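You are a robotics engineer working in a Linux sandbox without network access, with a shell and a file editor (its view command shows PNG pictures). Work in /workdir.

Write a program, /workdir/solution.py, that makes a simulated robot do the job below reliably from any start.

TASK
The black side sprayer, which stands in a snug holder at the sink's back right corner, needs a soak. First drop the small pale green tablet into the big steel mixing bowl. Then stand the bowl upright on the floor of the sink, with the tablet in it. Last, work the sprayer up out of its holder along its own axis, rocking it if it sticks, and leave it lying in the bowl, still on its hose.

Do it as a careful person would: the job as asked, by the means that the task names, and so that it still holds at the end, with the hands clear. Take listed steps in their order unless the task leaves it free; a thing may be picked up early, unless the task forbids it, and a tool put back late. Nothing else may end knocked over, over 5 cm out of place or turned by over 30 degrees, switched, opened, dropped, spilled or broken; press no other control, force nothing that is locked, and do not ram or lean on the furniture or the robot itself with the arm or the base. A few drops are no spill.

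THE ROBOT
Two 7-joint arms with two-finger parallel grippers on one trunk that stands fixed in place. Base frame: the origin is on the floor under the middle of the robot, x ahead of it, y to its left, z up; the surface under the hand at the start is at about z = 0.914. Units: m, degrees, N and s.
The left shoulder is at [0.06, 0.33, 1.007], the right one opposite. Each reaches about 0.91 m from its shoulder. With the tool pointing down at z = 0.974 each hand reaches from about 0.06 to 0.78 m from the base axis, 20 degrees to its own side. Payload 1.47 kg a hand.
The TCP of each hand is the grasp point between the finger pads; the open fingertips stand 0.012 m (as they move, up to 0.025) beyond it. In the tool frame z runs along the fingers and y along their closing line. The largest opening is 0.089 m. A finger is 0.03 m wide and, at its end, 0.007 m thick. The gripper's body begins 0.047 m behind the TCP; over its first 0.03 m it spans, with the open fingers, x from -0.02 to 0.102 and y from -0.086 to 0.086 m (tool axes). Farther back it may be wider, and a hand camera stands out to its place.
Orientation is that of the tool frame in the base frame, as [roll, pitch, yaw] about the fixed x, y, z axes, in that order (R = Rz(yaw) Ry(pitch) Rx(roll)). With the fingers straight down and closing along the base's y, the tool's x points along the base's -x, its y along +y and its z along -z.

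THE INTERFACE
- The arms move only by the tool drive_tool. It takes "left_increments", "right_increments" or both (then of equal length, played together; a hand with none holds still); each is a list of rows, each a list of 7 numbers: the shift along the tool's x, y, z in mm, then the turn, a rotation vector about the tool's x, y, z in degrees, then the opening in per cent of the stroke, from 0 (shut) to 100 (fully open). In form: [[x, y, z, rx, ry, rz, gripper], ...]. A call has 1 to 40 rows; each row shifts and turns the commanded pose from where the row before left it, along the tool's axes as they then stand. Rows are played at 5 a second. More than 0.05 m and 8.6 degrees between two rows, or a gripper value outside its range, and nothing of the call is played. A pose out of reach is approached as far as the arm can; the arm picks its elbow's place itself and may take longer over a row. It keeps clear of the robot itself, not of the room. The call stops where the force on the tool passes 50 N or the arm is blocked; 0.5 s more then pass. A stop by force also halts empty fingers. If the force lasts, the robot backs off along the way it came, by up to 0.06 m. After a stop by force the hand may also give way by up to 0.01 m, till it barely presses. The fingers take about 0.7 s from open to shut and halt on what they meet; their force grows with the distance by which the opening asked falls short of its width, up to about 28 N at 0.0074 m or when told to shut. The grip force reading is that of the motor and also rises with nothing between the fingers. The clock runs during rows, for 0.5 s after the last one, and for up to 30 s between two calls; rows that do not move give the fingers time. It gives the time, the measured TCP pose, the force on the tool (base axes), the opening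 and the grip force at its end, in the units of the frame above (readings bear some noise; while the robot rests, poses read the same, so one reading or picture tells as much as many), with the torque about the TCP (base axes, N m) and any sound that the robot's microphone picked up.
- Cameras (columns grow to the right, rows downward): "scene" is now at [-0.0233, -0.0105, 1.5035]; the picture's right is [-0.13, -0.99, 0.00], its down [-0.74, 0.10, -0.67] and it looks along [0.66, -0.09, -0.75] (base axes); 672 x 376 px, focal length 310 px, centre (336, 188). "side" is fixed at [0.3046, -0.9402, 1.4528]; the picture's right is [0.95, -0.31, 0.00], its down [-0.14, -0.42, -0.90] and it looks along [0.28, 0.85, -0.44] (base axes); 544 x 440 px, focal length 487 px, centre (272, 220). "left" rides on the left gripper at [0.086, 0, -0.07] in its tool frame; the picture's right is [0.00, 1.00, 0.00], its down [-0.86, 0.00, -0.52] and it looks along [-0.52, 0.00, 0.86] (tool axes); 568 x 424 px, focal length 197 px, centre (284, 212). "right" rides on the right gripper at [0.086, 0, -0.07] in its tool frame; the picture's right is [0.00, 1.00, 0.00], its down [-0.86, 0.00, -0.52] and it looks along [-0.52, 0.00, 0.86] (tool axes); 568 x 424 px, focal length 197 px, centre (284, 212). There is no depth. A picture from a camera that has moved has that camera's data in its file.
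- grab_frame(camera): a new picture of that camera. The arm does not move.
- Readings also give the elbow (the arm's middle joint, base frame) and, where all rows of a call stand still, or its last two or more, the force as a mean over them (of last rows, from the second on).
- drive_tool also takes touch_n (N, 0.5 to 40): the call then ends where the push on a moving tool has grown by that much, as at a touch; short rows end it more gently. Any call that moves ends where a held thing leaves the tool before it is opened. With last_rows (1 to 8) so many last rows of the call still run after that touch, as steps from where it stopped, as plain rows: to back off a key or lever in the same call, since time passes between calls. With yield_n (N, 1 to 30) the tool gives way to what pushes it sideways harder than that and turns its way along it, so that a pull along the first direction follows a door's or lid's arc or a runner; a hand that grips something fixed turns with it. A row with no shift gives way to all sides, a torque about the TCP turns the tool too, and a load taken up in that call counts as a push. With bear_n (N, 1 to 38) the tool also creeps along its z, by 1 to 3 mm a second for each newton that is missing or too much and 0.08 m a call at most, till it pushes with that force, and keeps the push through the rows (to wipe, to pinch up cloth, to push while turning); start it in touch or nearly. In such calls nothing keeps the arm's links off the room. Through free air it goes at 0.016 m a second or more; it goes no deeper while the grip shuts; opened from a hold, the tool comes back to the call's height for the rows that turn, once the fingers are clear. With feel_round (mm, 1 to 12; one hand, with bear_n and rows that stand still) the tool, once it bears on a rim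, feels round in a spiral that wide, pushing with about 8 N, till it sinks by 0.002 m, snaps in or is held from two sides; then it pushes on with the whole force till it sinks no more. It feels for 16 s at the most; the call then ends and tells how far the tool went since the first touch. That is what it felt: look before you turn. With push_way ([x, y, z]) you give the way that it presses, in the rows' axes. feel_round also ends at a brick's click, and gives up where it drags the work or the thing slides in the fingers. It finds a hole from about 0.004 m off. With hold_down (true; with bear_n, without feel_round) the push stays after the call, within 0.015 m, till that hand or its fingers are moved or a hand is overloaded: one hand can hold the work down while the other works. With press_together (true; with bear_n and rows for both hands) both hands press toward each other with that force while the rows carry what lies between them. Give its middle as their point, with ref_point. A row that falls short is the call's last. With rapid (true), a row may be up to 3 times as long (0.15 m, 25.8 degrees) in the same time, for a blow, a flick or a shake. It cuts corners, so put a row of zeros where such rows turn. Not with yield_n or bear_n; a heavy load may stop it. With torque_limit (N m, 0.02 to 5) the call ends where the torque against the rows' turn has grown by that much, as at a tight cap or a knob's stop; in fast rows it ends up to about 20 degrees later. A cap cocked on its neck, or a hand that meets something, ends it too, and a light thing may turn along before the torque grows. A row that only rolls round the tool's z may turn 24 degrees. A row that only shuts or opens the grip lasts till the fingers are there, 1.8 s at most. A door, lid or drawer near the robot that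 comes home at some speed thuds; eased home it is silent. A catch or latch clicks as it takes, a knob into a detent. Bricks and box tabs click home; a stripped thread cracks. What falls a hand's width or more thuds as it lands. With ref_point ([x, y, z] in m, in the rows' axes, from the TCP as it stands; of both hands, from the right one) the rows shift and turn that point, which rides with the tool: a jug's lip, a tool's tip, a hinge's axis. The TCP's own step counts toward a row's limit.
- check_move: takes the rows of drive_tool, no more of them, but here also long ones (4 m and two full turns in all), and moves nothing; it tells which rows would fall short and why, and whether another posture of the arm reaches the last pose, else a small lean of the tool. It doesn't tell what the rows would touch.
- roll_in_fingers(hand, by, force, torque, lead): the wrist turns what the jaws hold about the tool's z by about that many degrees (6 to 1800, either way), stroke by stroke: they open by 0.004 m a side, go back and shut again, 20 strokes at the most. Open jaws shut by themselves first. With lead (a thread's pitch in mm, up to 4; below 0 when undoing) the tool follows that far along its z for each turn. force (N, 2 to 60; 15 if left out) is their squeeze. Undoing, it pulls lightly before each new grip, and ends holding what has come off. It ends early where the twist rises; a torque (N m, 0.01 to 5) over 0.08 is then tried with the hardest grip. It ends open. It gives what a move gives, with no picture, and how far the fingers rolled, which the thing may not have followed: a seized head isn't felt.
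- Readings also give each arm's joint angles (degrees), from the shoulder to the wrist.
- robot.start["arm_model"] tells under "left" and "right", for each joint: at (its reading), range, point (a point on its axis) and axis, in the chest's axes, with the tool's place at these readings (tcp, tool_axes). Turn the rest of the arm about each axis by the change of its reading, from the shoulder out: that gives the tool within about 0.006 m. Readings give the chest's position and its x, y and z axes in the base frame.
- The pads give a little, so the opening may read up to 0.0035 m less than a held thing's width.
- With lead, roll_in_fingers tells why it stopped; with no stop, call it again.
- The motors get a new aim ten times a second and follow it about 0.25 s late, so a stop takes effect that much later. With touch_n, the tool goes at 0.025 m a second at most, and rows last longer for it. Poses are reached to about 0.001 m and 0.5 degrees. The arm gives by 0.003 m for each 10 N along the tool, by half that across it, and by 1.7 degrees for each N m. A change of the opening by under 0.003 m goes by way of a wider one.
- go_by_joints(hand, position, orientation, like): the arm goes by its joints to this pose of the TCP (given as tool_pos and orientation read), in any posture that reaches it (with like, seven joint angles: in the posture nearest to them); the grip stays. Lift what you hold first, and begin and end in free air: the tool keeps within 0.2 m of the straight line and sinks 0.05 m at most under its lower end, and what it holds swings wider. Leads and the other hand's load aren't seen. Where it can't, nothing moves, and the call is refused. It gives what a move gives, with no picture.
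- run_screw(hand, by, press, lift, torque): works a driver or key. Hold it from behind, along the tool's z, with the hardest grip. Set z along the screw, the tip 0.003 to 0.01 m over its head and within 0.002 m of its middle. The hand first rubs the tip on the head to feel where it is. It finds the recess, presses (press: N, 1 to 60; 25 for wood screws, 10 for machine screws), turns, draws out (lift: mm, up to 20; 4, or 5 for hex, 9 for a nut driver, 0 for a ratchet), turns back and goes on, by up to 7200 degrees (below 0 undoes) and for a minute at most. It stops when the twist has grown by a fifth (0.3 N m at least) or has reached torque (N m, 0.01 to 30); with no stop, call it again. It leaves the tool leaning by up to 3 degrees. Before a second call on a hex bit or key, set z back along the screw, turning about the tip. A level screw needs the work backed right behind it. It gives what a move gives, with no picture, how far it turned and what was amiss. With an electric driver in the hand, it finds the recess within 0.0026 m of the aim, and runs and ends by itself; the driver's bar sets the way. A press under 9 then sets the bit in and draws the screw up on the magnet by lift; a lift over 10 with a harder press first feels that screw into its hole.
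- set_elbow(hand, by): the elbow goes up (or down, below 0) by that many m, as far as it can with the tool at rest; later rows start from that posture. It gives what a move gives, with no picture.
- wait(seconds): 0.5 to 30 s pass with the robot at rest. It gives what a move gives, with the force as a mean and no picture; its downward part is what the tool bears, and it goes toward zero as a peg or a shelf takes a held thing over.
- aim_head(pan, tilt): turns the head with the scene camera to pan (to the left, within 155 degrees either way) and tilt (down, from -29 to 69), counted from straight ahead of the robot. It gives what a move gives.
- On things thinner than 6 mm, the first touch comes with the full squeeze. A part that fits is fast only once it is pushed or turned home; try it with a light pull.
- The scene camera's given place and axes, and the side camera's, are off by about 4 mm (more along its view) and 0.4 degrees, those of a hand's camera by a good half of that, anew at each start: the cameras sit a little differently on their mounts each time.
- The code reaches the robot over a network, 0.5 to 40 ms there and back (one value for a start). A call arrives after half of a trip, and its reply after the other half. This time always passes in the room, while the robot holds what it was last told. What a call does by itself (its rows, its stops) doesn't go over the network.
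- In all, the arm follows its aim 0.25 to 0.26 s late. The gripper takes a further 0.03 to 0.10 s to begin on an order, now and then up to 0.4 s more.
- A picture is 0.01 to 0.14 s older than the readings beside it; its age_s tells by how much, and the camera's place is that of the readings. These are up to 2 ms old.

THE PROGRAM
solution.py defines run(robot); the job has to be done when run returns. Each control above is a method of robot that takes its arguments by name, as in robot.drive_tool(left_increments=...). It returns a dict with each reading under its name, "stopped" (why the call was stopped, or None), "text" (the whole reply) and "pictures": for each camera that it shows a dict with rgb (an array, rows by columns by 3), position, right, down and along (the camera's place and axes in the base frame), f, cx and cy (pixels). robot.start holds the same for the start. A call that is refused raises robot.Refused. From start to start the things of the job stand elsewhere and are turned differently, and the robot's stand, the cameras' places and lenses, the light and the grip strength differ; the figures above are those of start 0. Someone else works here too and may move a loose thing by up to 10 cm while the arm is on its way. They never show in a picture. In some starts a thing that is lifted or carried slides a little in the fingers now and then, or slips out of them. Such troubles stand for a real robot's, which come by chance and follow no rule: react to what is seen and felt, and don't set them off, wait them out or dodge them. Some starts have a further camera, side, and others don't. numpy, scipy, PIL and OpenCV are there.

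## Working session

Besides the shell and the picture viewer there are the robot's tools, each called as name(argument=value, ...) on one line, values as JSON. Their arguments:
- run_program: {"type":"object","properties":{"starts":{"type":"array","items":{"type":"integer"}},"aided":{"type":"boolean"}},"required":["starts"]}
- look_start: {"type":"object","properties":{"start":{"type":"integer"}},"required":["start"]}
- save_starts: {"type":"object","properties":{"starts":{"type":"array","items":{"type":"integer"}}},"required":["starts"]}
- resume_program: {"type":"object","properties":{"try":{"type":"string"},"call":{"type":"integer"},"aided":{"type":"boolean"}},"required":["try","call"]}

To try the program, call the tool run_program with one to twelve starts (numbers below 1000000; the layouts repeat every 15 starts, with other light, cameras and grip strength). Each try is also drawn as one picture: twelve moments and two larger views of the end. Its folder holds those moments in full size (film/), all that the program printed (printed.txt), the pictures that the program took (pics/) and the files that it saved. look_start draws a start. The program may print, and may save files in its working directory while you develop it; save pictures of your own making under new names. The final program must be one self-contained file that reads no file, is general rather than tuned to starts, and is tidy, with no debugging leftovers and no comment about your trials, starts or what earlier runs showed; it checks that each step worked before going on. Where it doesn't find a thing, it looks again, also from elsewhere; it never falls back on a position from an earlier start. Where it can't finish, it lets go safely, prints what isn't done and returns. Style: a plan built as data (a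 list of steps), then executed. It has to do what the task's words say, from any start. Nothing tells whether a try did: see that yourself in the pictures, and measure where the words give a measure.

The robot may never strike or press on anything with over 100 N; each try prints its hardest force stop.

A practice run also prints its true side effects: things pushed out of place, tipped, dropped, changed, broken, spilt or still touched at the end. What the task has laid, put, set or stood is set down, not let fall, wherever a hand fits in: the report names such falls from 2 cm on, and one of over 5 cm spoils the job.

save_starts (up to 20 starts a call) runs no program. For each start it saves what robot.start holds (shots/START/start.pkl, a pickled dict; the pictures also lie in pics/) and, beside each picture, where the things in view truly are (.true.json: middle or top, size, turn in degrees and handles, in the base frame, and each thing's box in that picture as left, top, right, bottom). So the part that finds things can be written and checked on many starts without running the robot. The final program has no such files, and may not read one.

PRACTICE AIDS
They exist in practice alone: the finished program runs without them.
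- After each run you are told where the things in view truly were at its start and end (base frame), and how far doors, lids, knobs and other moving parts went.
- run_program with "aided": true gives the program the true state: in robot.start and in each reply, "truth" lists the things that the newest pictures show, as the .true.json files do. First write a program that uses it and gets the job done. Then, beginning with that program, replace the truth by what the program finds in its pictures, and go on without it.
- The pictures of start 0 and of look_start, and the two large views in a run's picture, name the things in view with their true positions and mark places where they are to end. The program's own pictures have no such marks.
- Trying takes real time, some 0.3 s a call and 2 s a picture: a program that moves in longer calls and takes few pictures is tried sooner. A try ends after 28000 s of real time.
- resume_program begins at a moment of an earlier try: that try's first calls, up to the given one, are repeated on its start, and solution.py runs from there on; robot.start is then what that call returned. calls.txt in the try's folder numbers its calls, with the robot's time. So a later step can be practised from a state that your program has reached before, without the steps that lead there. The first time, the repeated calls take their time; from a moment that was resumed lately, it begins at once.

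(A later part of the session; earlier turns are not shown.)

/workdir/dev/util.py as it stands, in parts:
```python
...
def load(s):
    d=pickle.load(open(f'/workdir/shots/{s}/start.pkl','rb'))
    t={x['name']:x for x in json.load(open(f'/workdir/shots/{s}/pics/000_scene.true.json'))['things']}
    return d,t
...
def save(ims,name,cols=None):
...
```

```bash
cd /workdir && ls && ls src dev runs && cat src/a_head.py src/b_vision.py
```

```text
dev
m_left.png
m_right.png
m_scene.png
m_side.png
pics
runs
shots
solution.py
src
start0
summ.py
v.png
v2.png
dev:
base.py
e2.py
e3.py
e4.py
kin.py
mont.py
tv.py
util.py

runs:
002_start7
003_start7
004_start7
005_start7
006_start0
006_start1
006_start11
006_start12
006_start3
006_start4

src:
a_head.py
b_vision.py
"""Soak the side sprayer: tablet into the bowl, bowl into the sink, sprayer into the bowl.

The job is the list PLAN at the end of this file. Each step acts and is then checked from fresh
pictures and readings; a step that did not work is tried again from whatever is then seen.
Units are m, N and degrees, in the robot's base frame unless said otherwise.
"""
from collections import namedtuple

import cv2
import numpy as np
from scipy import ndimage, optimize
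from scipy.spatial.transform import Rotation, Slerp

UP = np.array([0.0, 0.0, 1.0])

# Sizes of the furniture and of the things.
COUNTER_Z = 0.914
SINK_Z = COUNTER_Z - 0.219
# The sink's own frame: origin amid its floor, x toward the wall, y to the left.
SINK_FRONT, SINK_BACK, SINK_RIGHT, SINK_LEFT = -0.212, 0.238, -0.392, 0.400
SINK_FLANGE = 0.026
COUNTER_FRONT, COUNTER_BACK = -0.28, 0.33
TABLET_SIZE = (0.034, 0.024, 0.015)
BOWL_HEIGHT, BOWL_LIP, BOWL_WALL = 0.124, 0.129, 0.118
BOWL_WALL_LEAN = 12.0
# The sprayer in its holder: (height over the counter, radius).
SPRAYER_PROFILE = np.array([(0.002, 0.024), (0.008, 0.023), (0.016, 0.016), (0.044, 0.014),
                            (0.052, 0.0165), (0.102, 0.0165), (0.108, 0.014), (0.130, 0.014)])
HANDLE_Z = COUNTER_Z + 0.079


# ---------------------------------------------------------------- geometry

def unit(vector):
    return np.asarray(vector, float) / np.linalg.norm(vector)


def level(heading):
    """The level unit vector with this heading."""
    return np.array([np.cos(np.radians(heading)), np.sin(np.radians(heading)), 0.0])


def heading_of(vector):
    return float(np.degrees(np.arctan2(vector[1], vector[0])))


def wrap(angle):
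    return (angle + 180.0) % 360.0 - 180.0


def at_height(point, z):
    return np.array([point[0], point[1], z], float)


def apart(a, b):
    """Level distance between two points."""
    return float(np.hypot(a[0] - b[0], a[1] - b[1]))


def tool_axes(heading, lean=0.0, roll=0.0):
    """Fingers down with the camera opposite to the heading, leant toward the heading, then rolled."""
    return Rotation.from_euler("ZYZ", [heading, 180.0 - lean, roll], degrees=True).as_matrix()


def turned(axes, about, angle):
    return Rotation.from_rotvec(unit(about) * angle, degrees=True).as_matrix() @ axes


class Sink(namedtuple("Sink", "x y yaw")):
    """Where the sink is."""

    def point(self, x, y, z):
        return np.array([self.x, self.y, z]) + level(self.yaw) * x + level(self.yaw + 90) * y

    def local(self, point):
        offset = np.asarray(point, float) - [self.x, self.y, 0.0]
        return offset @ level(self.yaw), offset @ level(self.yaw + 90)

    def holds(self, point, margin=0.0):
        x, y = self.local(point)
        return ((x > SINK_FRONT + margin) & (x < SINK_BACK - margin)
                & (y > SINK_RIGHT + margin) & (y < SINK_LEFT - margin))


# ---------------------------------------------------------------- seeing

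class Picture:
    """A picture with its camera."""

    def __init__(self, data):
        self.rgb = np.asarray(data["rgb"], np.float32)
        self.position = np.asarray(data["position"], float)
        self.axes = np.array([data["right"], data["down"], data["along"]], float)
        self.focal = float(data["f"])
        self.centre = np.array([data["cx"], data["cy"]], float) - 0.5
        self.shade = np.log(self.rgb + 12.0)

    def pixels(self, points):
        local = (np.asarray(points, float) - self.position) @ self.axes.T
        depth = local[..., 2:]
        pixels = self.centre + self.focal * local[..., :2] / np.maximum(depth, 0.01)
        return np.where(depth > 0.01, pixels, -1e3).astype(np.float32)

    def rays(self, pixels):
        flat = (np.asarray(pixels, float) - self.centre) / self.focal
        return flat @ self.axes[:2] + self.axes[2]

    def on_plane(self, pixels, z):
        rays = self.rays(pixels)
        return self.position + rays * (z - self.position[2]) / np.minimum(rays[..., 2:], -1e-3)

    def sample(self, image, points):
        """The image's values at a 2-D array of points, and which of these are in view."""
        pixels = self.pixels(points)
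        seen = np.all((pixels >= 1) & (pixels <= np.array(self.rgb.shape[1::-1]) - 2), axis=-1)
        return cv2.remap(image, pixels, None, cv2.INTER_LINEAR, borderMode=cv2.BORDER_REPLICATE), seen


def level_grid(centre, half_x, half_y, cell, yaw=0.0):
    """A level grid of points round the centre; its first index runs along the heading yaw."""
    xs, ys = (np.arange(-round(half / cell), round(half / cell) + 1) * cell for half in (half_x, half_y))
    return np.asarray(centre, float) + xs[:, None, None] * level(yaw) + ys[None, :, None] * level(yaw + 90)


def slopes(image, blur):
    """The image's slopes along its first and its second index."""
    image = cv2.GaussianBlur(image, (0, 0), blur)
    return cv2.Sobel(image, cv2.CV_32F, 0, 1) / 8, cv2.Sobel(image, cv2.CV_32F, 1, 0) / 8


def mottling(picture):
    """Near 1 on speckled stone, near 0 on plain steel and along clean edges."""
    down, across = slopes(picture.shade.mean(axis=2), 1.0)
    a, b, c = (cv2.GaussianBlur(v, (0, 0), 2.0) for v in (down * down, down * across, across * across))
    weakest = np.sqrt(np.maximum((a + c) / 2 - np.hypot((a - c) / 2, b), 0))
    return np.clip((weakest - 0.005) / 0.012, 0, 1).astype(np.float32)


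def find_sink(picture):
    """Fit the sink's straight edges, its plain inside and the stone to its right. Gives (Sink, score)."""
    cell = 0.005
    mottled = mottling(picture)
    front, right = SINK_FRONT - SINK_FLANGE, SINK_RIGHT - SINK_FLANGE

    def box_mean(image, x0, x1, y0, y1):
        size = [2 * round((high - low) / cell / 2) + 1 for low, high in ((y0, y1), (x0, x1))]
        shift = np.float32([[1, 0, -(y0 + y1) / 2 / cell], [0, 1, -(x0 + x1) / 2 / cell]])
        return cv2.warpAffine(cv2.blur(image, size), shift, image.shape[::-1])

    def straight_edges(grid):
        shade, seen = picture.sample(picture.shade, grid)
        runs = (cv2.blur(slope, size) for slope, size in zip(slopes(shade, 0.7), ((25, 1), (1, 25))))
        strengths = (np.linalg.norm(run, axis=2) * seen for run in runs)
        return [strength / (strength + 0.08) for strength in strengths]

    def best_at(yaw):
        grid = level_grid([0.6, 0.3, COUNTER_Z], 0.7, 1.0, cell, yaw)
        along, across = straight_edges(grid)
        floor_along, floor_across = straight_edges(grid + UP * (SINK_Z - COUNTER_Z))
        stone, seen = picture.sample(mottled, grid)
        edges = [box_mean(along, x, x, SINK_RIGHT, 0.2) for x in (front, SINK_FRONT, SINK_BACK)]
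        edges += [box_mean(across, front, SINK_BACK, y, y) for y in (right, SINK_RIGHT)]
        edges += [box_mean(floor_along, SINK_BACK, SINK_BACK, -0.3, SINK_LEFT),
                  box_mean(floor_across, 0.0, SINK_BACK, SINK_LEFT, SINK_LEFT)]
        plain, stone = (1 - stone) * seen, stone * seen
        areas = [box_mean(plain, SINK_FRONT + 0.03, SINK_BACK - 0.06, SINK_RIGHT, SINK_LEFT),
                 box_mean(plain, SINK_FRONT, SINK_BACK, SINK_RIGHT, SINK_RIGHT + 0.1),
                 box_mean(stone, front, SINK_BACK, right - 0.1, right)]
        score = np.mean(edges, axis=0) * np.prod(areas, axis=0) ** 0.5
        index = np.unravel_index(np.nanargmax(score), score.shape)
        return Sink(*grid[index][:2], yaw), float(score[index])

    rough = max(map(best_at, np.arange(-24.0, 25.0, 3.0)), key=lambda fit: fit[1])[0]
    return max(map(best_at, rough.yaw + np.arange(-2.0, 2.1, 0.5)), key=lambda fit: fit[1])


def find_bowl(picture, floor_z, near, reach, cell=0.002, allowed=None):
    """Fit the lip of an upright bowl that stands at floor_z within reach of a point.

    Gives the middle of its foot and the share of the lip along which an edge is seen.
    """
    half = reach + BOWL_LIP + 0.02
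    grid = level_grid(at_height(near, floor_z + BOWL_HEIGHT), half, half, cell)
    shade, seen = picture.sample(picture.shade, grid)
    dx, dy = slopes(shade, 0.9)
    xx, xy, yy = ((a * b).sum(axis=2) * seen for a, b in ((dx, dx), (dx, dy), (dy, dy)))
    norm = xx + yy + 0.025 ** 2
    offsets = level_grid([0, 0, 0], BOWL_LIP + 0.01, BOWL_LIP + 0.01, cell)
    radius, angle = np.hypot(offsets[..., 0], offsets[..., 1]), np.arctan2(offsets[..., 1], offsets[..., 0])
    ring = sum(weight * np.exp(-0.5 * ((radius - r) / (0.7 * cell)) ** 2)
               for r, weight in ((BOWL_LIP, 1.0), (BOWL_WALL, 0.5)))
    ring /= ring.sum()
    score = (cv2.filter2D((xx - yy) / norm, -1, ring * np.cos(2 * angle))
             + cv2.filter2D(2 * xy / norm, -1, ring * np.sin(2 * angle)))
    inside = (radius < BOWL_WALL - 0.015).astype(np.float32)
    stone = cv2.filter2D(picture.sample(mottling(picture), grid)[0] * seen, -1, inside / inside.sum())
    score *= np.clip(2.0 - 2.0 * stone, 0, 1)
    score[np.hypot(grid[..., 0] - near[0], grid[..., 1] - near[1]) > reach] = 0
    if allowed is not None:
        score[~allowed(grid)] = 0
    index = np.unravel_index(score.argmax(), score.shape)
    return at_height(grid[index], floor_z), float(score[index])


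Tablet = namedtuple("Tablet", "place yaw misfit")


def find_tablets(picture, floor_z):
    """Pale green patches, taken to lie at floor_z, the most tablet-like first."""
    red, green, blue = np.moveaxis(cv2.GaussianBlur(picture.shade, (0, 0), 0.7), 2, 0)
    greenness = green - np.maximum(0.7 * red + 0.3 * blue, 0.3 * red + 0.7 * blue)
    labels, _ = ndimage.label(greenness > 0.11)
    usual = np.median(green)
    found = []
    for label, box in enumerate(ndimage.find_objects(labels), 1):
        patch = labels[box] == label
        if patch.sum() < 10:
            continue
        patch &= greenness[box] > 0.55 * np.percentile(greenness[box][patch], 80)
        pixels = np.argwhere(patch)[:, ::-1] + [box[1].start, box[0].start]
        corners = (pixels[:, None] + [(-0.4, 0), (0.4, 0), (0, -0.4), (0, 0.4)]).reshape(-1, 2)
        points = picture.on_plane(corners, floor_z + TABLET_SIZE[2] - 0.002)[:, :2]
        middle, sides, yaw = cv2.minAreaRect((points * 1000).astype(np.float32))
        if sides[0] < sides[1]:
            sides, yaw = sides[::-1], yaw + 90
        size_error = np.abs(np.log(np.maximum(sides, 1) / 1000 / TABLET_SIZE[:2])).max()
        too_dark = max(0.0, usual - 0.1 - np.median(green[box][patch]))
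        too_vivid = max(0.0, np.median((green - np.minimum(red, blue))[box][patch]) - 0.6)
        found.append(Tablet(at_height(np.array(middle) / 1000, floor_z), yaw,
                            float(size_error + 2 * too_dark + 2 * too_vivid)))
    return sorted(found, key=lambda tablet: tablet.misfit)


def outline_contrast(picture, feet, band):
    """How much darker than beside it the picture is in the outline of a sprayer standing at each foot."""
    heights = np.linspace(SPRAYER_PROFILE[0, 0], SPRAYER_PROFILE[-1, 0], 33)
    radii = np.interp(heights, *SPRAYER_PROFILE.T)
    toward = (feet - picture.position) * [1, 1, 0]
    toward = (toward / np.linalg.norm(toward, axis=1, keepdims=True))[:, None]
    aside = np.cross(toward, UP)
    arc = np.radians(np.linspace(-60, 60, 9))[:, None]
    outward = np.concatenate([aside + 0 * radii[:, None], -aside + 0 * radii[:, None],
                              aside * np.sin(arc) - toward * np.cos(arc)], axis=1)
    radii = np.r_[radii, radii, np.full(len(arc), radii[0])][:, None]
    axis = feet[:, None] + np.r_[heights, heights, np.zeros(len(arc))][:, None] * UP
    grey = picture.shade.mean(axis=2)
    inner, outer = (picture.sample(grey, axis + outward * (radii + step))[0] for step in (-band, band))
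    return np.clip(outer - inner, -0.7, 0.7).mean(axis=1)


def find_standing_sprayer(pictures, near, reach):
    """Fit the outline of the sprayer in its holder. Gives its foot and the least contrast in any picture."""
    foot = at_height(near, COUNTER_Z)
    for half, cell, band in ((reach, 0.003, 0.006), (0.012, 0.0007, 0.002)):
        feet = level_grid(foot, half, half, cell).reshape(-1, 3)
        score = np.mean([outline_contrast(picture, feet, band) for picture in pictures], axis=0)
        foot = feet[score >= score.max() - 0.01].mean(axis=0)
    return foot, min(float(outline_contrast(picture, foot[None], 0.005)[0]) for picture in pictures)
```

```bash
cd /workdir && cat dev/base.py dev/e4.py dev/kin.py dev/util.py dev/tv.py dev/mont.py
```

```text
import numpy as np, cv2, pickle, time
from scipy.spatial.transform import Rotation as Rot, Slerp

def unit(v):
    v=np.asarray(v,float); return v/np.linalg.norm(v)
def tool(yaw=0.,lean=0.,roll=0.):
    """Tool axes: fingers down, leaning forward by lean toward heading yaw, rolled about the fingers."""
    return (Rot.from_euler('z',yaw,degrees=True)*Rot.from_euler('y',180-lean,degrees=True)*Rot.from_euler('z',roll,degrees=True)).as_matrix()
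class Bot:
    def __init__(s,robot):
        s.r=robot; s.now=robot.start; s.grip={h:(100. if robot.start[h+'_width']>0.085 else 0.) for h in('left','right')}; s.n=0; s.truth={}; s.log=[]; s.take(robot.start)
    def take(s,rep):
        s.now=rep
        tr=rep.get('truth')
        if tr:
            if isinstance(tr,dict): tr=tr.get('things',[])
            for x in tr: s.truth[x['name']]=x
        return rep
    def pose(s,h):
        return np.array(s.now[h+'_tool_pos'],float),Rot.from_euler('xyz',s.now[h+'_orientation'],degrees=True).as_matrix()
    def rows(s,h,ways,step=0.04,turn=7.,grip=None):
        if not ways: return []
        p,R=s.pose(h); g=s.grip[h]
        P=[p];Q=[R]
        for q,X in ways: P.append(np.array(q,float)); Q.append(Q[-1] if X is None else X)
        P=np.array(P); Q=Rot.from_matrix(np.array(Q))
        cost=np.maximum(np.linalg.norm(np.diff(P,axis=0),axis=1)/step,np.degrees((Q[:-1].inv()*Q[1:]).magnitude())/turn)+1e-6
        at=np.r_[0,np.cumsum(cost)]
        n=int(np.ceil(at[-1]+(2 if step>0.008 else 0))); i=np.arange(n)
        w=np.minimum(3,np.minimum(i+1,n-i)) if step>0.008 else np.ones(n)
        t=np.clip(np.r_[0,np.cumsum(w)]/w.sum()*at[-1],0,at[-1])
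        X=np.stack([np.interp(t,at,P[:,k]) for k in range(3)],1); Y=Slerp(at,Q)(t)
        return np.c_[Y[:-1].inv().apply(np.diff(X,axis=0))*1000,(Y[:-1].inv()*Y[1:]).as_rotvec(degrees=True),np.full(n,g)].tolist()
    def move(s,h,ways,step=0.04,turn=7.,grip=None,still=0,**kw):
        if grip is not None: s.grip[h]=grip
        rows=s.rows(h,ways,step,turn)+[[0,0,0,0,0,0,s.grip[h]]]*still
        for i in range(0,len(rows),40):
            t=time.time()
            s.take(s.r.drive_tool(**{h+'_increments':rows[i:i+40]},**kw))
            s.say(h,''+(' err %.4f'%np.linalg.norm(s.pose(h)[0]-ways[-1][0]) if ways else ''))
            if s.now['stopped']: break
        return s.now
    def say(s,h,x=''):
        n=s.now; f=lambda v,k: ' '.join(('%.'+str(k)+'f')%a for a in v)
        ex=[l[:110] for l in n['text'].split('\n') if not l.startswith(('left_','right_','time','chest','head','left joints','right joints'))]
        print(n['time'],h[0],f(np.array(n[h+'_tool_pos'])*1000,1),'|',f(n[h+'_orientation'],0),'F',f(n[h+'_contact_force'],1),'T',f(n[h+'_torque'],2),'w%.1f'%(n[h+'_width']*1000),'J',f(n[h+'_joint angles'],0),x,*ex)
    def joints(s,h,p,R,like=None):
        kw={} if like is None else {'like':[float(x) for x in like]}
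        s.take(s.r.go_by_joints(hand=h,position=[float(x) for x in p],orientation=[float(x) for x in Rot.from_matrix(R).as_euler('xyz',degrees=True)],**kw)); s.say(h,'joints')
    def check(s,h,ways):
        return s.r.check_move(**{h+'_increments':s.rows(h,ways,0.1,20)})
    def snap(s,cam,tag=''):
        r=s.r.grab_frame(camera=cam)
        for x in r.get('truth') or []: s.truth[x['name']]=x
        s.n+=1
        if tag: pickle.dump({'pic':r['pictures'][cam],'truth':dict(s.truth),'now':{k:v for k,v in s.now.items() if k not in('pictures','truth')}},open('s%02d_%s_%s.pkl'%(s.n,tag,cam),'wb'))
        return r['pictures'][cam]
    def tr(s,*names):
        for k,x in s.truth.items():
            if any(n in k for n in names): print('    TRUE',k,x.get('centre'),'yaw',x.get('yaw'),'tilt',x.get('tilt'),x.get('foot_top_z'),x.get('now',''))
    def heading(s,h,p):
        return np.degrees(np.arctan2(p[1]-(0.33 if h=='left' else -0.33),p[0]-0.06))
def flat(a): return np.array([np.cos(np.radians(a)),np.sin(np.radians(a)),0])
UP=np.array([0,0,1.])
def bowl_to(b,h,B,C,hd2,roll):
    hd=b.heading(h,B); lean=12
    R=tool(hd,lean,roll)
    G=B-flat(hd)*0.117+UP*0.110
    b.joints(h,G-R[:,2]*0.09+UP*0.0,R,[-hd if h=='left' else hd,20,0,90,0,60,roll if h=='right' else -roll]); b.move(h,[],grip=65,still=1); b.snap(h,'bowl'); b.tr('bowl')
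    B=np.array(b.truth['steel mixing bowl']['centre']); B[2]=0.914;  G=B-flat(hd)*0.117+UP*0.110
    b.move(h,[(G-R[:,2]*0.05,R)]); b.snap(h,'bowl')
    b.move(h,[(G,R)],step=0.005,touch_n=4); b.tr('bowl')
    b.move(h,[],grip=0,still=1); b.tr('bowl')
    b.move(h,[(G+UP*0.035,R)],step=0.01,still=3); b.snap(h,'heldbowl'); b.tr('bowl','tablet')
    R=tool(hd2,lean,roll); G=C-flat(hd2)*0.117+UP*0.11
    b.move(h,[([G[0],G[1],1.06],R)],step=0.025,turn=4,still=3); b.tr('bowl'); b.snap('side'); b.snap(h,'heldbowl'); b.snap('scene','heldbowl')
    b.move(h,[(G+UP*0.03,R)],step=0.015); b.tr('bowl')
    b.move(h,[(G-UP*0.03,R)],step=0.003,touch_n=2.5); b.tr('bowl')
    b.move(h,[],still=3)
    b.move(h,[],grip=55,still=1); b.tr('bowl')
    p=b.pose(h)[0]-R[:,2]*0.06
    b.move(h,[(p,R),([p[0]-0.03,p[1],1.1],R)],step=0.02); b.tr('bowl','tablet'); b.snap(h,'placed')
def park(b,h):
    p=np.array([0.25,0.55*(1 if h=='left' else -1),1.25]); b.joints(h,p,tool(b.heading(h,p),0,180),[-48,-15,0,80,0,115,0])
def run(robot):
    b=Bot(robot)
    S=np.array(b.truth['sink']['top']); S[2]=0
    park(b,'left'); park(b,'right')
    b.take(robot.aim_head(pan=0,tilt=45)); b.snap('scene','survey')
    b.take(robot.aim_head(pan=25,tilt=42)); b.snap('scene','survey')
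    b.take(robot.aim_head(pan=-30,tilt=45)); b.snap('scene','survey')
    b.take(robot.aim_head(pan=10,tilt=45))
    h='right'
    for z in (1.12,1.02):
        B=np.array(b.truth['steel mixing bowl']['centre']); B[2]=0.914; T=np.array(b.truth['dishwasher tablet']['centre']); ty=b.truth['dishwasher tablet']['yaw']
        away=np.degrees(np.arctan2(*(T-B)[1::-1])); away=np.clip(away,b.heading(h,T)-100,b.heading(h,T)+100)
        yaw=min([ty+k*90 for k in range(-5,6)],key=lambda a:abs(a-away))
        R=tool(yaw,0,180)
        b.move(h,[([T[0],T[1],z],R)],grip=65); b.snap(h,'tablet'); b.tr('tablet','bowl')
    T=np.array(b.truth['dishwasher tablet']['centre'])
    b.move(h,[([T[0],T[1],0.97],R)]); b.snap(h,'tablet'); b.tr('tablet')
    b.move(h,[([T[0],T[1],0.941],R)],step=0.005,touch_n=3); 
    b.move(h,[],grip=0,still=1)
    b.move(h,[([T[0],T[1],1.09],R)]); b.snap(h,'heldtab'); b.tr('tablet')
    P=B-R[:,0]*0.01
    b.move(h,[(P+UP*0.18,R)]); b.snap(h,'bowl'); b.tr('tablet','bowl')
    B=np.array(b.truth['steel mixing bowl']['centre']); B[2]=0.914; P=B-R[:,0]*0.01
    b.move(h,[(P+UP*0.18,R),(P+UP*0.055,R)],step=0.02)
    b.move(h,[(P+UP*0.01,R)],step=0.004,touch_n=3); b.tr('tablet','bowl')
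    b.move(h,[(b.pose(h)[0]+UP*0.003,R)],step=0.005)
    b.move(h,[],grip=55,still=1)
    b.move(h,[(P+UP*0.2,R)]); b.snap(h,'dropped'); b.tr('tablet','bowl')
    B=np.array(b.truth['steel mixing bowl']['centre']); B[2]=0.914
    if np.hypot(B[0]-0.06,B[1]-0.33)>0.8:
        C=S+[-0.06,-0.57,0.914]; bowl_to(b,'right',B,C,b.heading('right',C),-90)
        B=np.array(b.truth['steel mixing bowl']['centre']); B[2]=0.914
    park(b,'right')
    h='left'; C=S+[-0.02,-0.15,0.695]
    bowl_to(b,h,B,C,-70,90)
    C=np.array(b.truth['steel mixing bowl']['centre']); C[2]=0.695
    b.move(h,[(C+[-0.03,-0.03,0.33],tool(-20,0,90))],grip=75); b.snap(h,'placed')
    G=S+[0.262,-0.319,0.995]; hd=b.heading(h,G); R=tool(hd,72)
    b.joints(h,G-R[:,2]*0.2+UP*0.03,R,[-hd-30,25,35,95,-90,15,-95]); b.move(h,[],still=1); b.snap(h,'spray')
    b.move(h,[(G-R[:,2]*0.13+R[:,1]*0.08,R)]); b.snap(h,'spray')
    b.move(h,[(G-R[:,2]*0.06,R)]); b.snap(h,'spray')
    b.move(h,[(G,R)],step=0.005,touch_n=5); b.snap(h,'spray')
    b.move(h,[],grip=0,still=3); b.tr('side spray'); b.snap(h,'gripped')
    for i in range(4):
        r=b.move(h,[(b.pose(h)[0]+UP*0.015,None)],step=0.003,touch_n=15); b.tr('side spray')
    b.snap(h,'out')
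    if b.truth['side sprayer']['centre'][2]<1.035: return
    b.move(h,[(G+UP*0.31-flat(hd)*0.08,tool(hd,85))],step=0.02,still=3); b.tr('side spray'); b.snap(h,'out')
    b.move(h,[(S+[0.02,-0.24,1.24],tool(hd,75,-35))],step=0.02,turn=5,still=3); b.tr('side spray'); b.snap('side')
    b.move(h,[(S+[-0.04,-0.17,1.08],tool(0,40,-80))],step=0.02,turn=5,still=3); b.tr('side spray'); b.snap('side')
    R=tool(115,-20)
    b.move(h,[(C+flat(115)*0.02+UP*0.24,R)],step=0.02,turn=5,still=3); b.tr('side spray'); b.snap('side'); b.snap(h,'over')
    R=tool(115,-28)
    b.move(h,[(C+flat(115)*0.0+UP*0.14,R)],step=0.015,turn=5,still=3); b.tr('side spray'); b.snap(h,'over')
    for i in range(3):
        b.move(h,[(C-flat(115)*0.01+UP*0.04,R)],step=0.004,touch_n=2); b.move(h,[],still=3); b.tr('side spray','bowl')
        if b.now[h+'_contact_force'][2]>2: break
    b.snap(h,'low'); b.snap('scene')
    b.move(h,[],grip=70,still=3); b.tr('spray','bowl'); b.snap(h)
    p=b.pose(h)[0]-R[:,2]*0.06
    b.move(h,[(p,R),(C+UP*0.27+flat(115)*0.08,tool(115,0))],step=0.02,still=3); b.tr('spray','bowl','tablet'); b.snap(h,'end')
    b.move(h,[(C+UP*0.42+[-0.1,0.08,0],None)]); park(b,h); b.snap('scene','end'); b.snap('side')
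import numpy as np
from scipy.spatial.transform import Rotation as Rot
class Kin:
    def __init__(s,start,h):
        m=start['arm_model'][h]
        C=np.array(start['chest axes'],float).T; c=np.array(start['chest position'],float)
        s.at=np.array(m['at'],float); s.range=np.array(m['range'],float)
        s.pt=np.array(m['point'])@C.T+c; s.ax=np.array(m['axis'])@C.T; s.ax/=np.linalg.norm(s.ax,axis=1)[:,None]
        s.tcp=C@m['tcp']+c; s.R=C@np.array(m['tool_axes']).T
    def fk(s,q):
        Rs=Rot.from_rotvec(s.ax*np.radians(np.array(q)-s.at)[:,None]).as_matrix()
        R=np.eye(3); t=np.zeros(3); P=[];A=[]
        for i in range(7):
            P.append(R@s.pt[i]+t); A.append(R@s.ax[i])
            t=t+R@(s.pt[i]-Rs[i]@s.pt[i]); R=R@Rs[i]
        return R@s.tcp+t,R@s.R,np.array(P),np.array(A)
    def ik(s,p,R,q0,free=(0,1,2,3,4,5,6),it=80,margin=3):
        q=np.array(q0,float); free=list(free)
        for k in range(it):
            x,X,P,A=s.fk(q)
            e=np.r_[p-x,0.3*Rot.from_matrix(R@X.T).as_rotvec()]
            if np.linalg.norm(e)<1e-4: break
            J=np.vstack([np.cross(A,x-P).T,0.3*A.T])[:,free]
            d=J.T@np.linalg.solve(J@J.T+1e-4*np.eye(6),e)
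            d*=min(1,0.35/np.abs(d).max())
            q[free]+=np.degrees(d); q=np.clip(q,s.range[:,0]+margin,s.range[:,1]-margin)
        return q,np.linalg.norm(e)
import pickle,json,numpy as np,cv2
from PIL import Image
def load(s):
    d=pickle.load(open(f'/workdir/shots/{s}/start.pkl','rb'))
    t={x['name']:x for x in json.load(open(f'/workdir/shots/{s}/pics/000_scene.true.json'))['things']}
    return d,t
def proj(p,X):
    X=np.asarray(X,float)-p['position']
    z=X@p['along']
    return np.stack([p['cx']+p['f']*(X@p['right'])/z,p['cy']+p['f']*(X@p['down'])/z],-1)
def ray(p,u,v):
    d=np.array(p['along'])+np.array(p['right'])*(u-p['cx'])/p['f']+np.array(p['down'])*(v-p['cy'])/p['f']
    return d/np.linalg.norm(d)
def plane_view(p,o,a,b,ra,rb,res):
    A,B=np.meshgrid(np.arange(ra[0],ra[1],res),np.arange(rb[1],rb[0],-res))
    X=np.array(o)+A[...,None]*np.array(a)+B[...,None]*np.array(b)
    uv=proj(p,X).astype(np.float32)
    uv[((X-p['position'])@p['along'])<0.01]=-10
    return cv2.remap(p['rgb'],uv[...,0]-.5,uv[...,1]-.5,cv2.INTER_CUBIC)
def grid(im,ra,rb,res,step):
    im=im.copy()
    for a in np.arange(np.ceil(ra[0]/step)*step,ra[1],step):
        x=int(round((a-ra[0])/res)); im[::4,min(x,im.shape[1]-1)]=(0,255,255); cv2.putText(im,'%g'%round(a*100,1),(x+1,10),0,0.35,(255,255,0))
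    for b in np.arange(np.ceil(rb[0]/step)*step,rb[1],step):
        y=int(round((rb[1]-b)/res)); im[min(y,im.shape[0]-1),::4]=(0,255,255); cv2.putText(im,'%g'%round(b*100,1),(1,y-1),0,0.35,(255,255,0))
    return im
def save(ims,name,cols=None):
    if isinstance(ims,list):
        cols=cols or len(ims)
        h=max(i.shape[0] for i in ims); w=max(i.shape[1] for i in ims)
        ims=[np.dstack([i]*3) if i.ndim==2 else i for i in ims]
        ims=[np.pad(i,((0,h-i.shape[0]),(0,w-i.shape[1]),(0,0))) for i in ims]
        while len(ims)%cols: ims.append(ims[0]*0)
        ims=np.vstack([np.hstack(ims[i:i+cols]) for i in range(0,len(ims),cols)])
    Image.fromarray(ims.astype(np.uint8)).save('/workdir/'+name)
def loadpic(path):
    p=json.load(open(path[:-4]+'.json'))
    p={k:(np.array(v) if isinstance(v,list) else v) for k,v in p.items()}
    p['rgb']=np.array(Image.open(path).convert('RGB'))
    return p
import sys,glob,time; sys.path.insert(0,'/workdir/dev')
from util import load,pickle
exec(open('/workdir/src/a_head.py').read()+open('/workdir/src/b_vision.py').read())
np.set_printoptions(precision=0,suppress=True)
def one(tag,p,t):
    p=Picture(p); S=np.array(t['sink']['top']); B=np.array(t['steel mixing bowl']['centre']); T=np.array(t['dishwasher tablet']['centre'])
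    t0=time.time(); s,sc=find_sink(p); t1=time.time()
    b,bs=find_bowl(p,COUNTER_Z,[0.6,-0.3],0.6,0.004)
    b2,bs2=find_bowl(p,COUNTER_Z,[0.6,-0.3],0.6,0.004,allowed=lambda g:np.hypot(g[...,0]-B[0],g[...,1]-B[1])>0.06)
    ts=[x for x in find_tablets(p,COUNTER_Z) if abs(x.place[0]-S[0])<0.33 and abs(x.place[1])<1.0]
    f,c=find_standing_sprayer([p],S+[0.262,-0.319,0],0.08)
    print(tag,'sink',(np.array(s[:2])-S[:2])*1000,s.yaw,'%.2f'%sc,'bowl',(b-B)[:2]*1000,'%.2f %.2f'%(bs,bs2),'tab',*['%d/%.2f'%(apart(x.place,T)*1000,x.misfit) for x in ts[:2]],'spr',(f-S-[0.262,-0.319,0])[:2]*1000,'%.2f'%c)
if __name__=='__main__':
  for f in sorted(glob.glob('/workdir/runs/006*/s0[12]_survey*')):
    d=pickle.load(open(f,'rb')); one(f[23:29],d['pic'],d['truth'])
  for s in range(20,40):
    d,t=load(s); one(s,d['pictures']['scene'],t)
import sys,glob,os
sys.path.insert(0,'/workdir/dev')
from util import *
run=sys.argv[1]; sc=float(sys.argv[2]); cols=int(sys.argv[3]); pats=sys.argv[4:] or ['*']
d=sorted(glob.glob(f'/workdir/runs/{run}*'))[-1]
fs=sorted(sum([glob.glob(f'{d}/pics/{p}.png') for p in pats],[]))
ims=[]
for f in fs:
    if os.path.basename(f).startswith('000'): continue
    im=cv2.resize(np.array(Image.open(f).convert('RGB')),None,fx=sc,fy=sc,interpolation=cv2.INTER_AREA if sc<1 else cv2.INTER_CUBIC)
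    cv2.putText(im,os.path.basename(f)[:-4],(2,12),0,0.45,(255,255,0)); ims.append(im)
save(ims,'v.png',cols)
```

```bash
cd /workdir && ls runs/006_start0 runs/006_start3 && cat > /tmp/m.py <<'E'
import sys,glob,pickle; sys.path.insert(0,'/workdir/dev')
from util import *
fs=sorted(glob.glob('/workdir/runs/006_start0/s*.pkl'))
ims=[]
for f in fs:
    d=pickle.load(open(f,'rb')); im=cv2.resize(d['pic']['rgb'],(340,254),interpolation=cv2.INTER_AREA); cv2.putText(im,f.split('/')[-1][:-4],(2,12),0,0.45,(255,255,0)); ims.append(im)
save(ims,'v.png',5)
E
python3 /tmp/m.py
```

```text
runs/006_start0:
calls.txt
film
film.png
log.txt
pics
printed.txt
s01_survey_scene.pkl
s02_survey_scene.pkl
s03_survey_scene.pkl
s04_tablet_right.pkl
s05_tablet_right.pkl
s06_tablet_right.pkl
s07_heldtab_right.pkl
s08_bowl_right.pkl
s09_dropped_right.pkl
s10_bowl_left.pkl
s11_bowl_left.pkl
s12_heldbowl_left.pkl
s14_heldbowl_left.pkl
s15_heldbowl_scene.pkl
s16_placed_left.pkl
s17_placed_left.pkl
s18_spray_left.pkl
s19_spray_left.pkl
s20_spray_left.pkl
s21_spray_left.pkl
s22_gripped_left.pkl
s23_out_left.pkl
s24_out_left.pkl
s28_over_left.pkl
s29_over_left.pkl
s30_low_left.pkl
s33_end_left.pkl
s34_end_scene.pkl
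solution.py

runs/006_start3:
calls.txt
film
film.png
log.txt
pics
printed.txt
s01_survey_scene.pkl
s02_survey_scene.pkl
s03_survey_scene.pkl
s04_tablet_right.pkl
s05_tablet_right.pkl
s06_tablet_right.pkl
s07_heldtab_right.pkl
s08_bowl_right.pkl
s09_dropped_right.pkl
s10_bowl_left.pkl
s11_bowl_left.pkl
s12_heldbowl_left.pkl
s14_heldbowl_left.pkl
s15_heldbowl_scene.pkl
s16_placed_left.pkl
s17_placed_left.pkl
s18_spray_left.pkl
s19_spray_left.pkl
s20_spray_left.pkl
s21_spray_left.pkl
s22_gripped_left.pkl
s23_out_left.pkl
s24_out_left.pkl
s28_over_left.pkl
s29_over_left.pkl
s30_low_left.pkl
s33_end_left.pkl
s34_end_scene.pkl
solution.py
```

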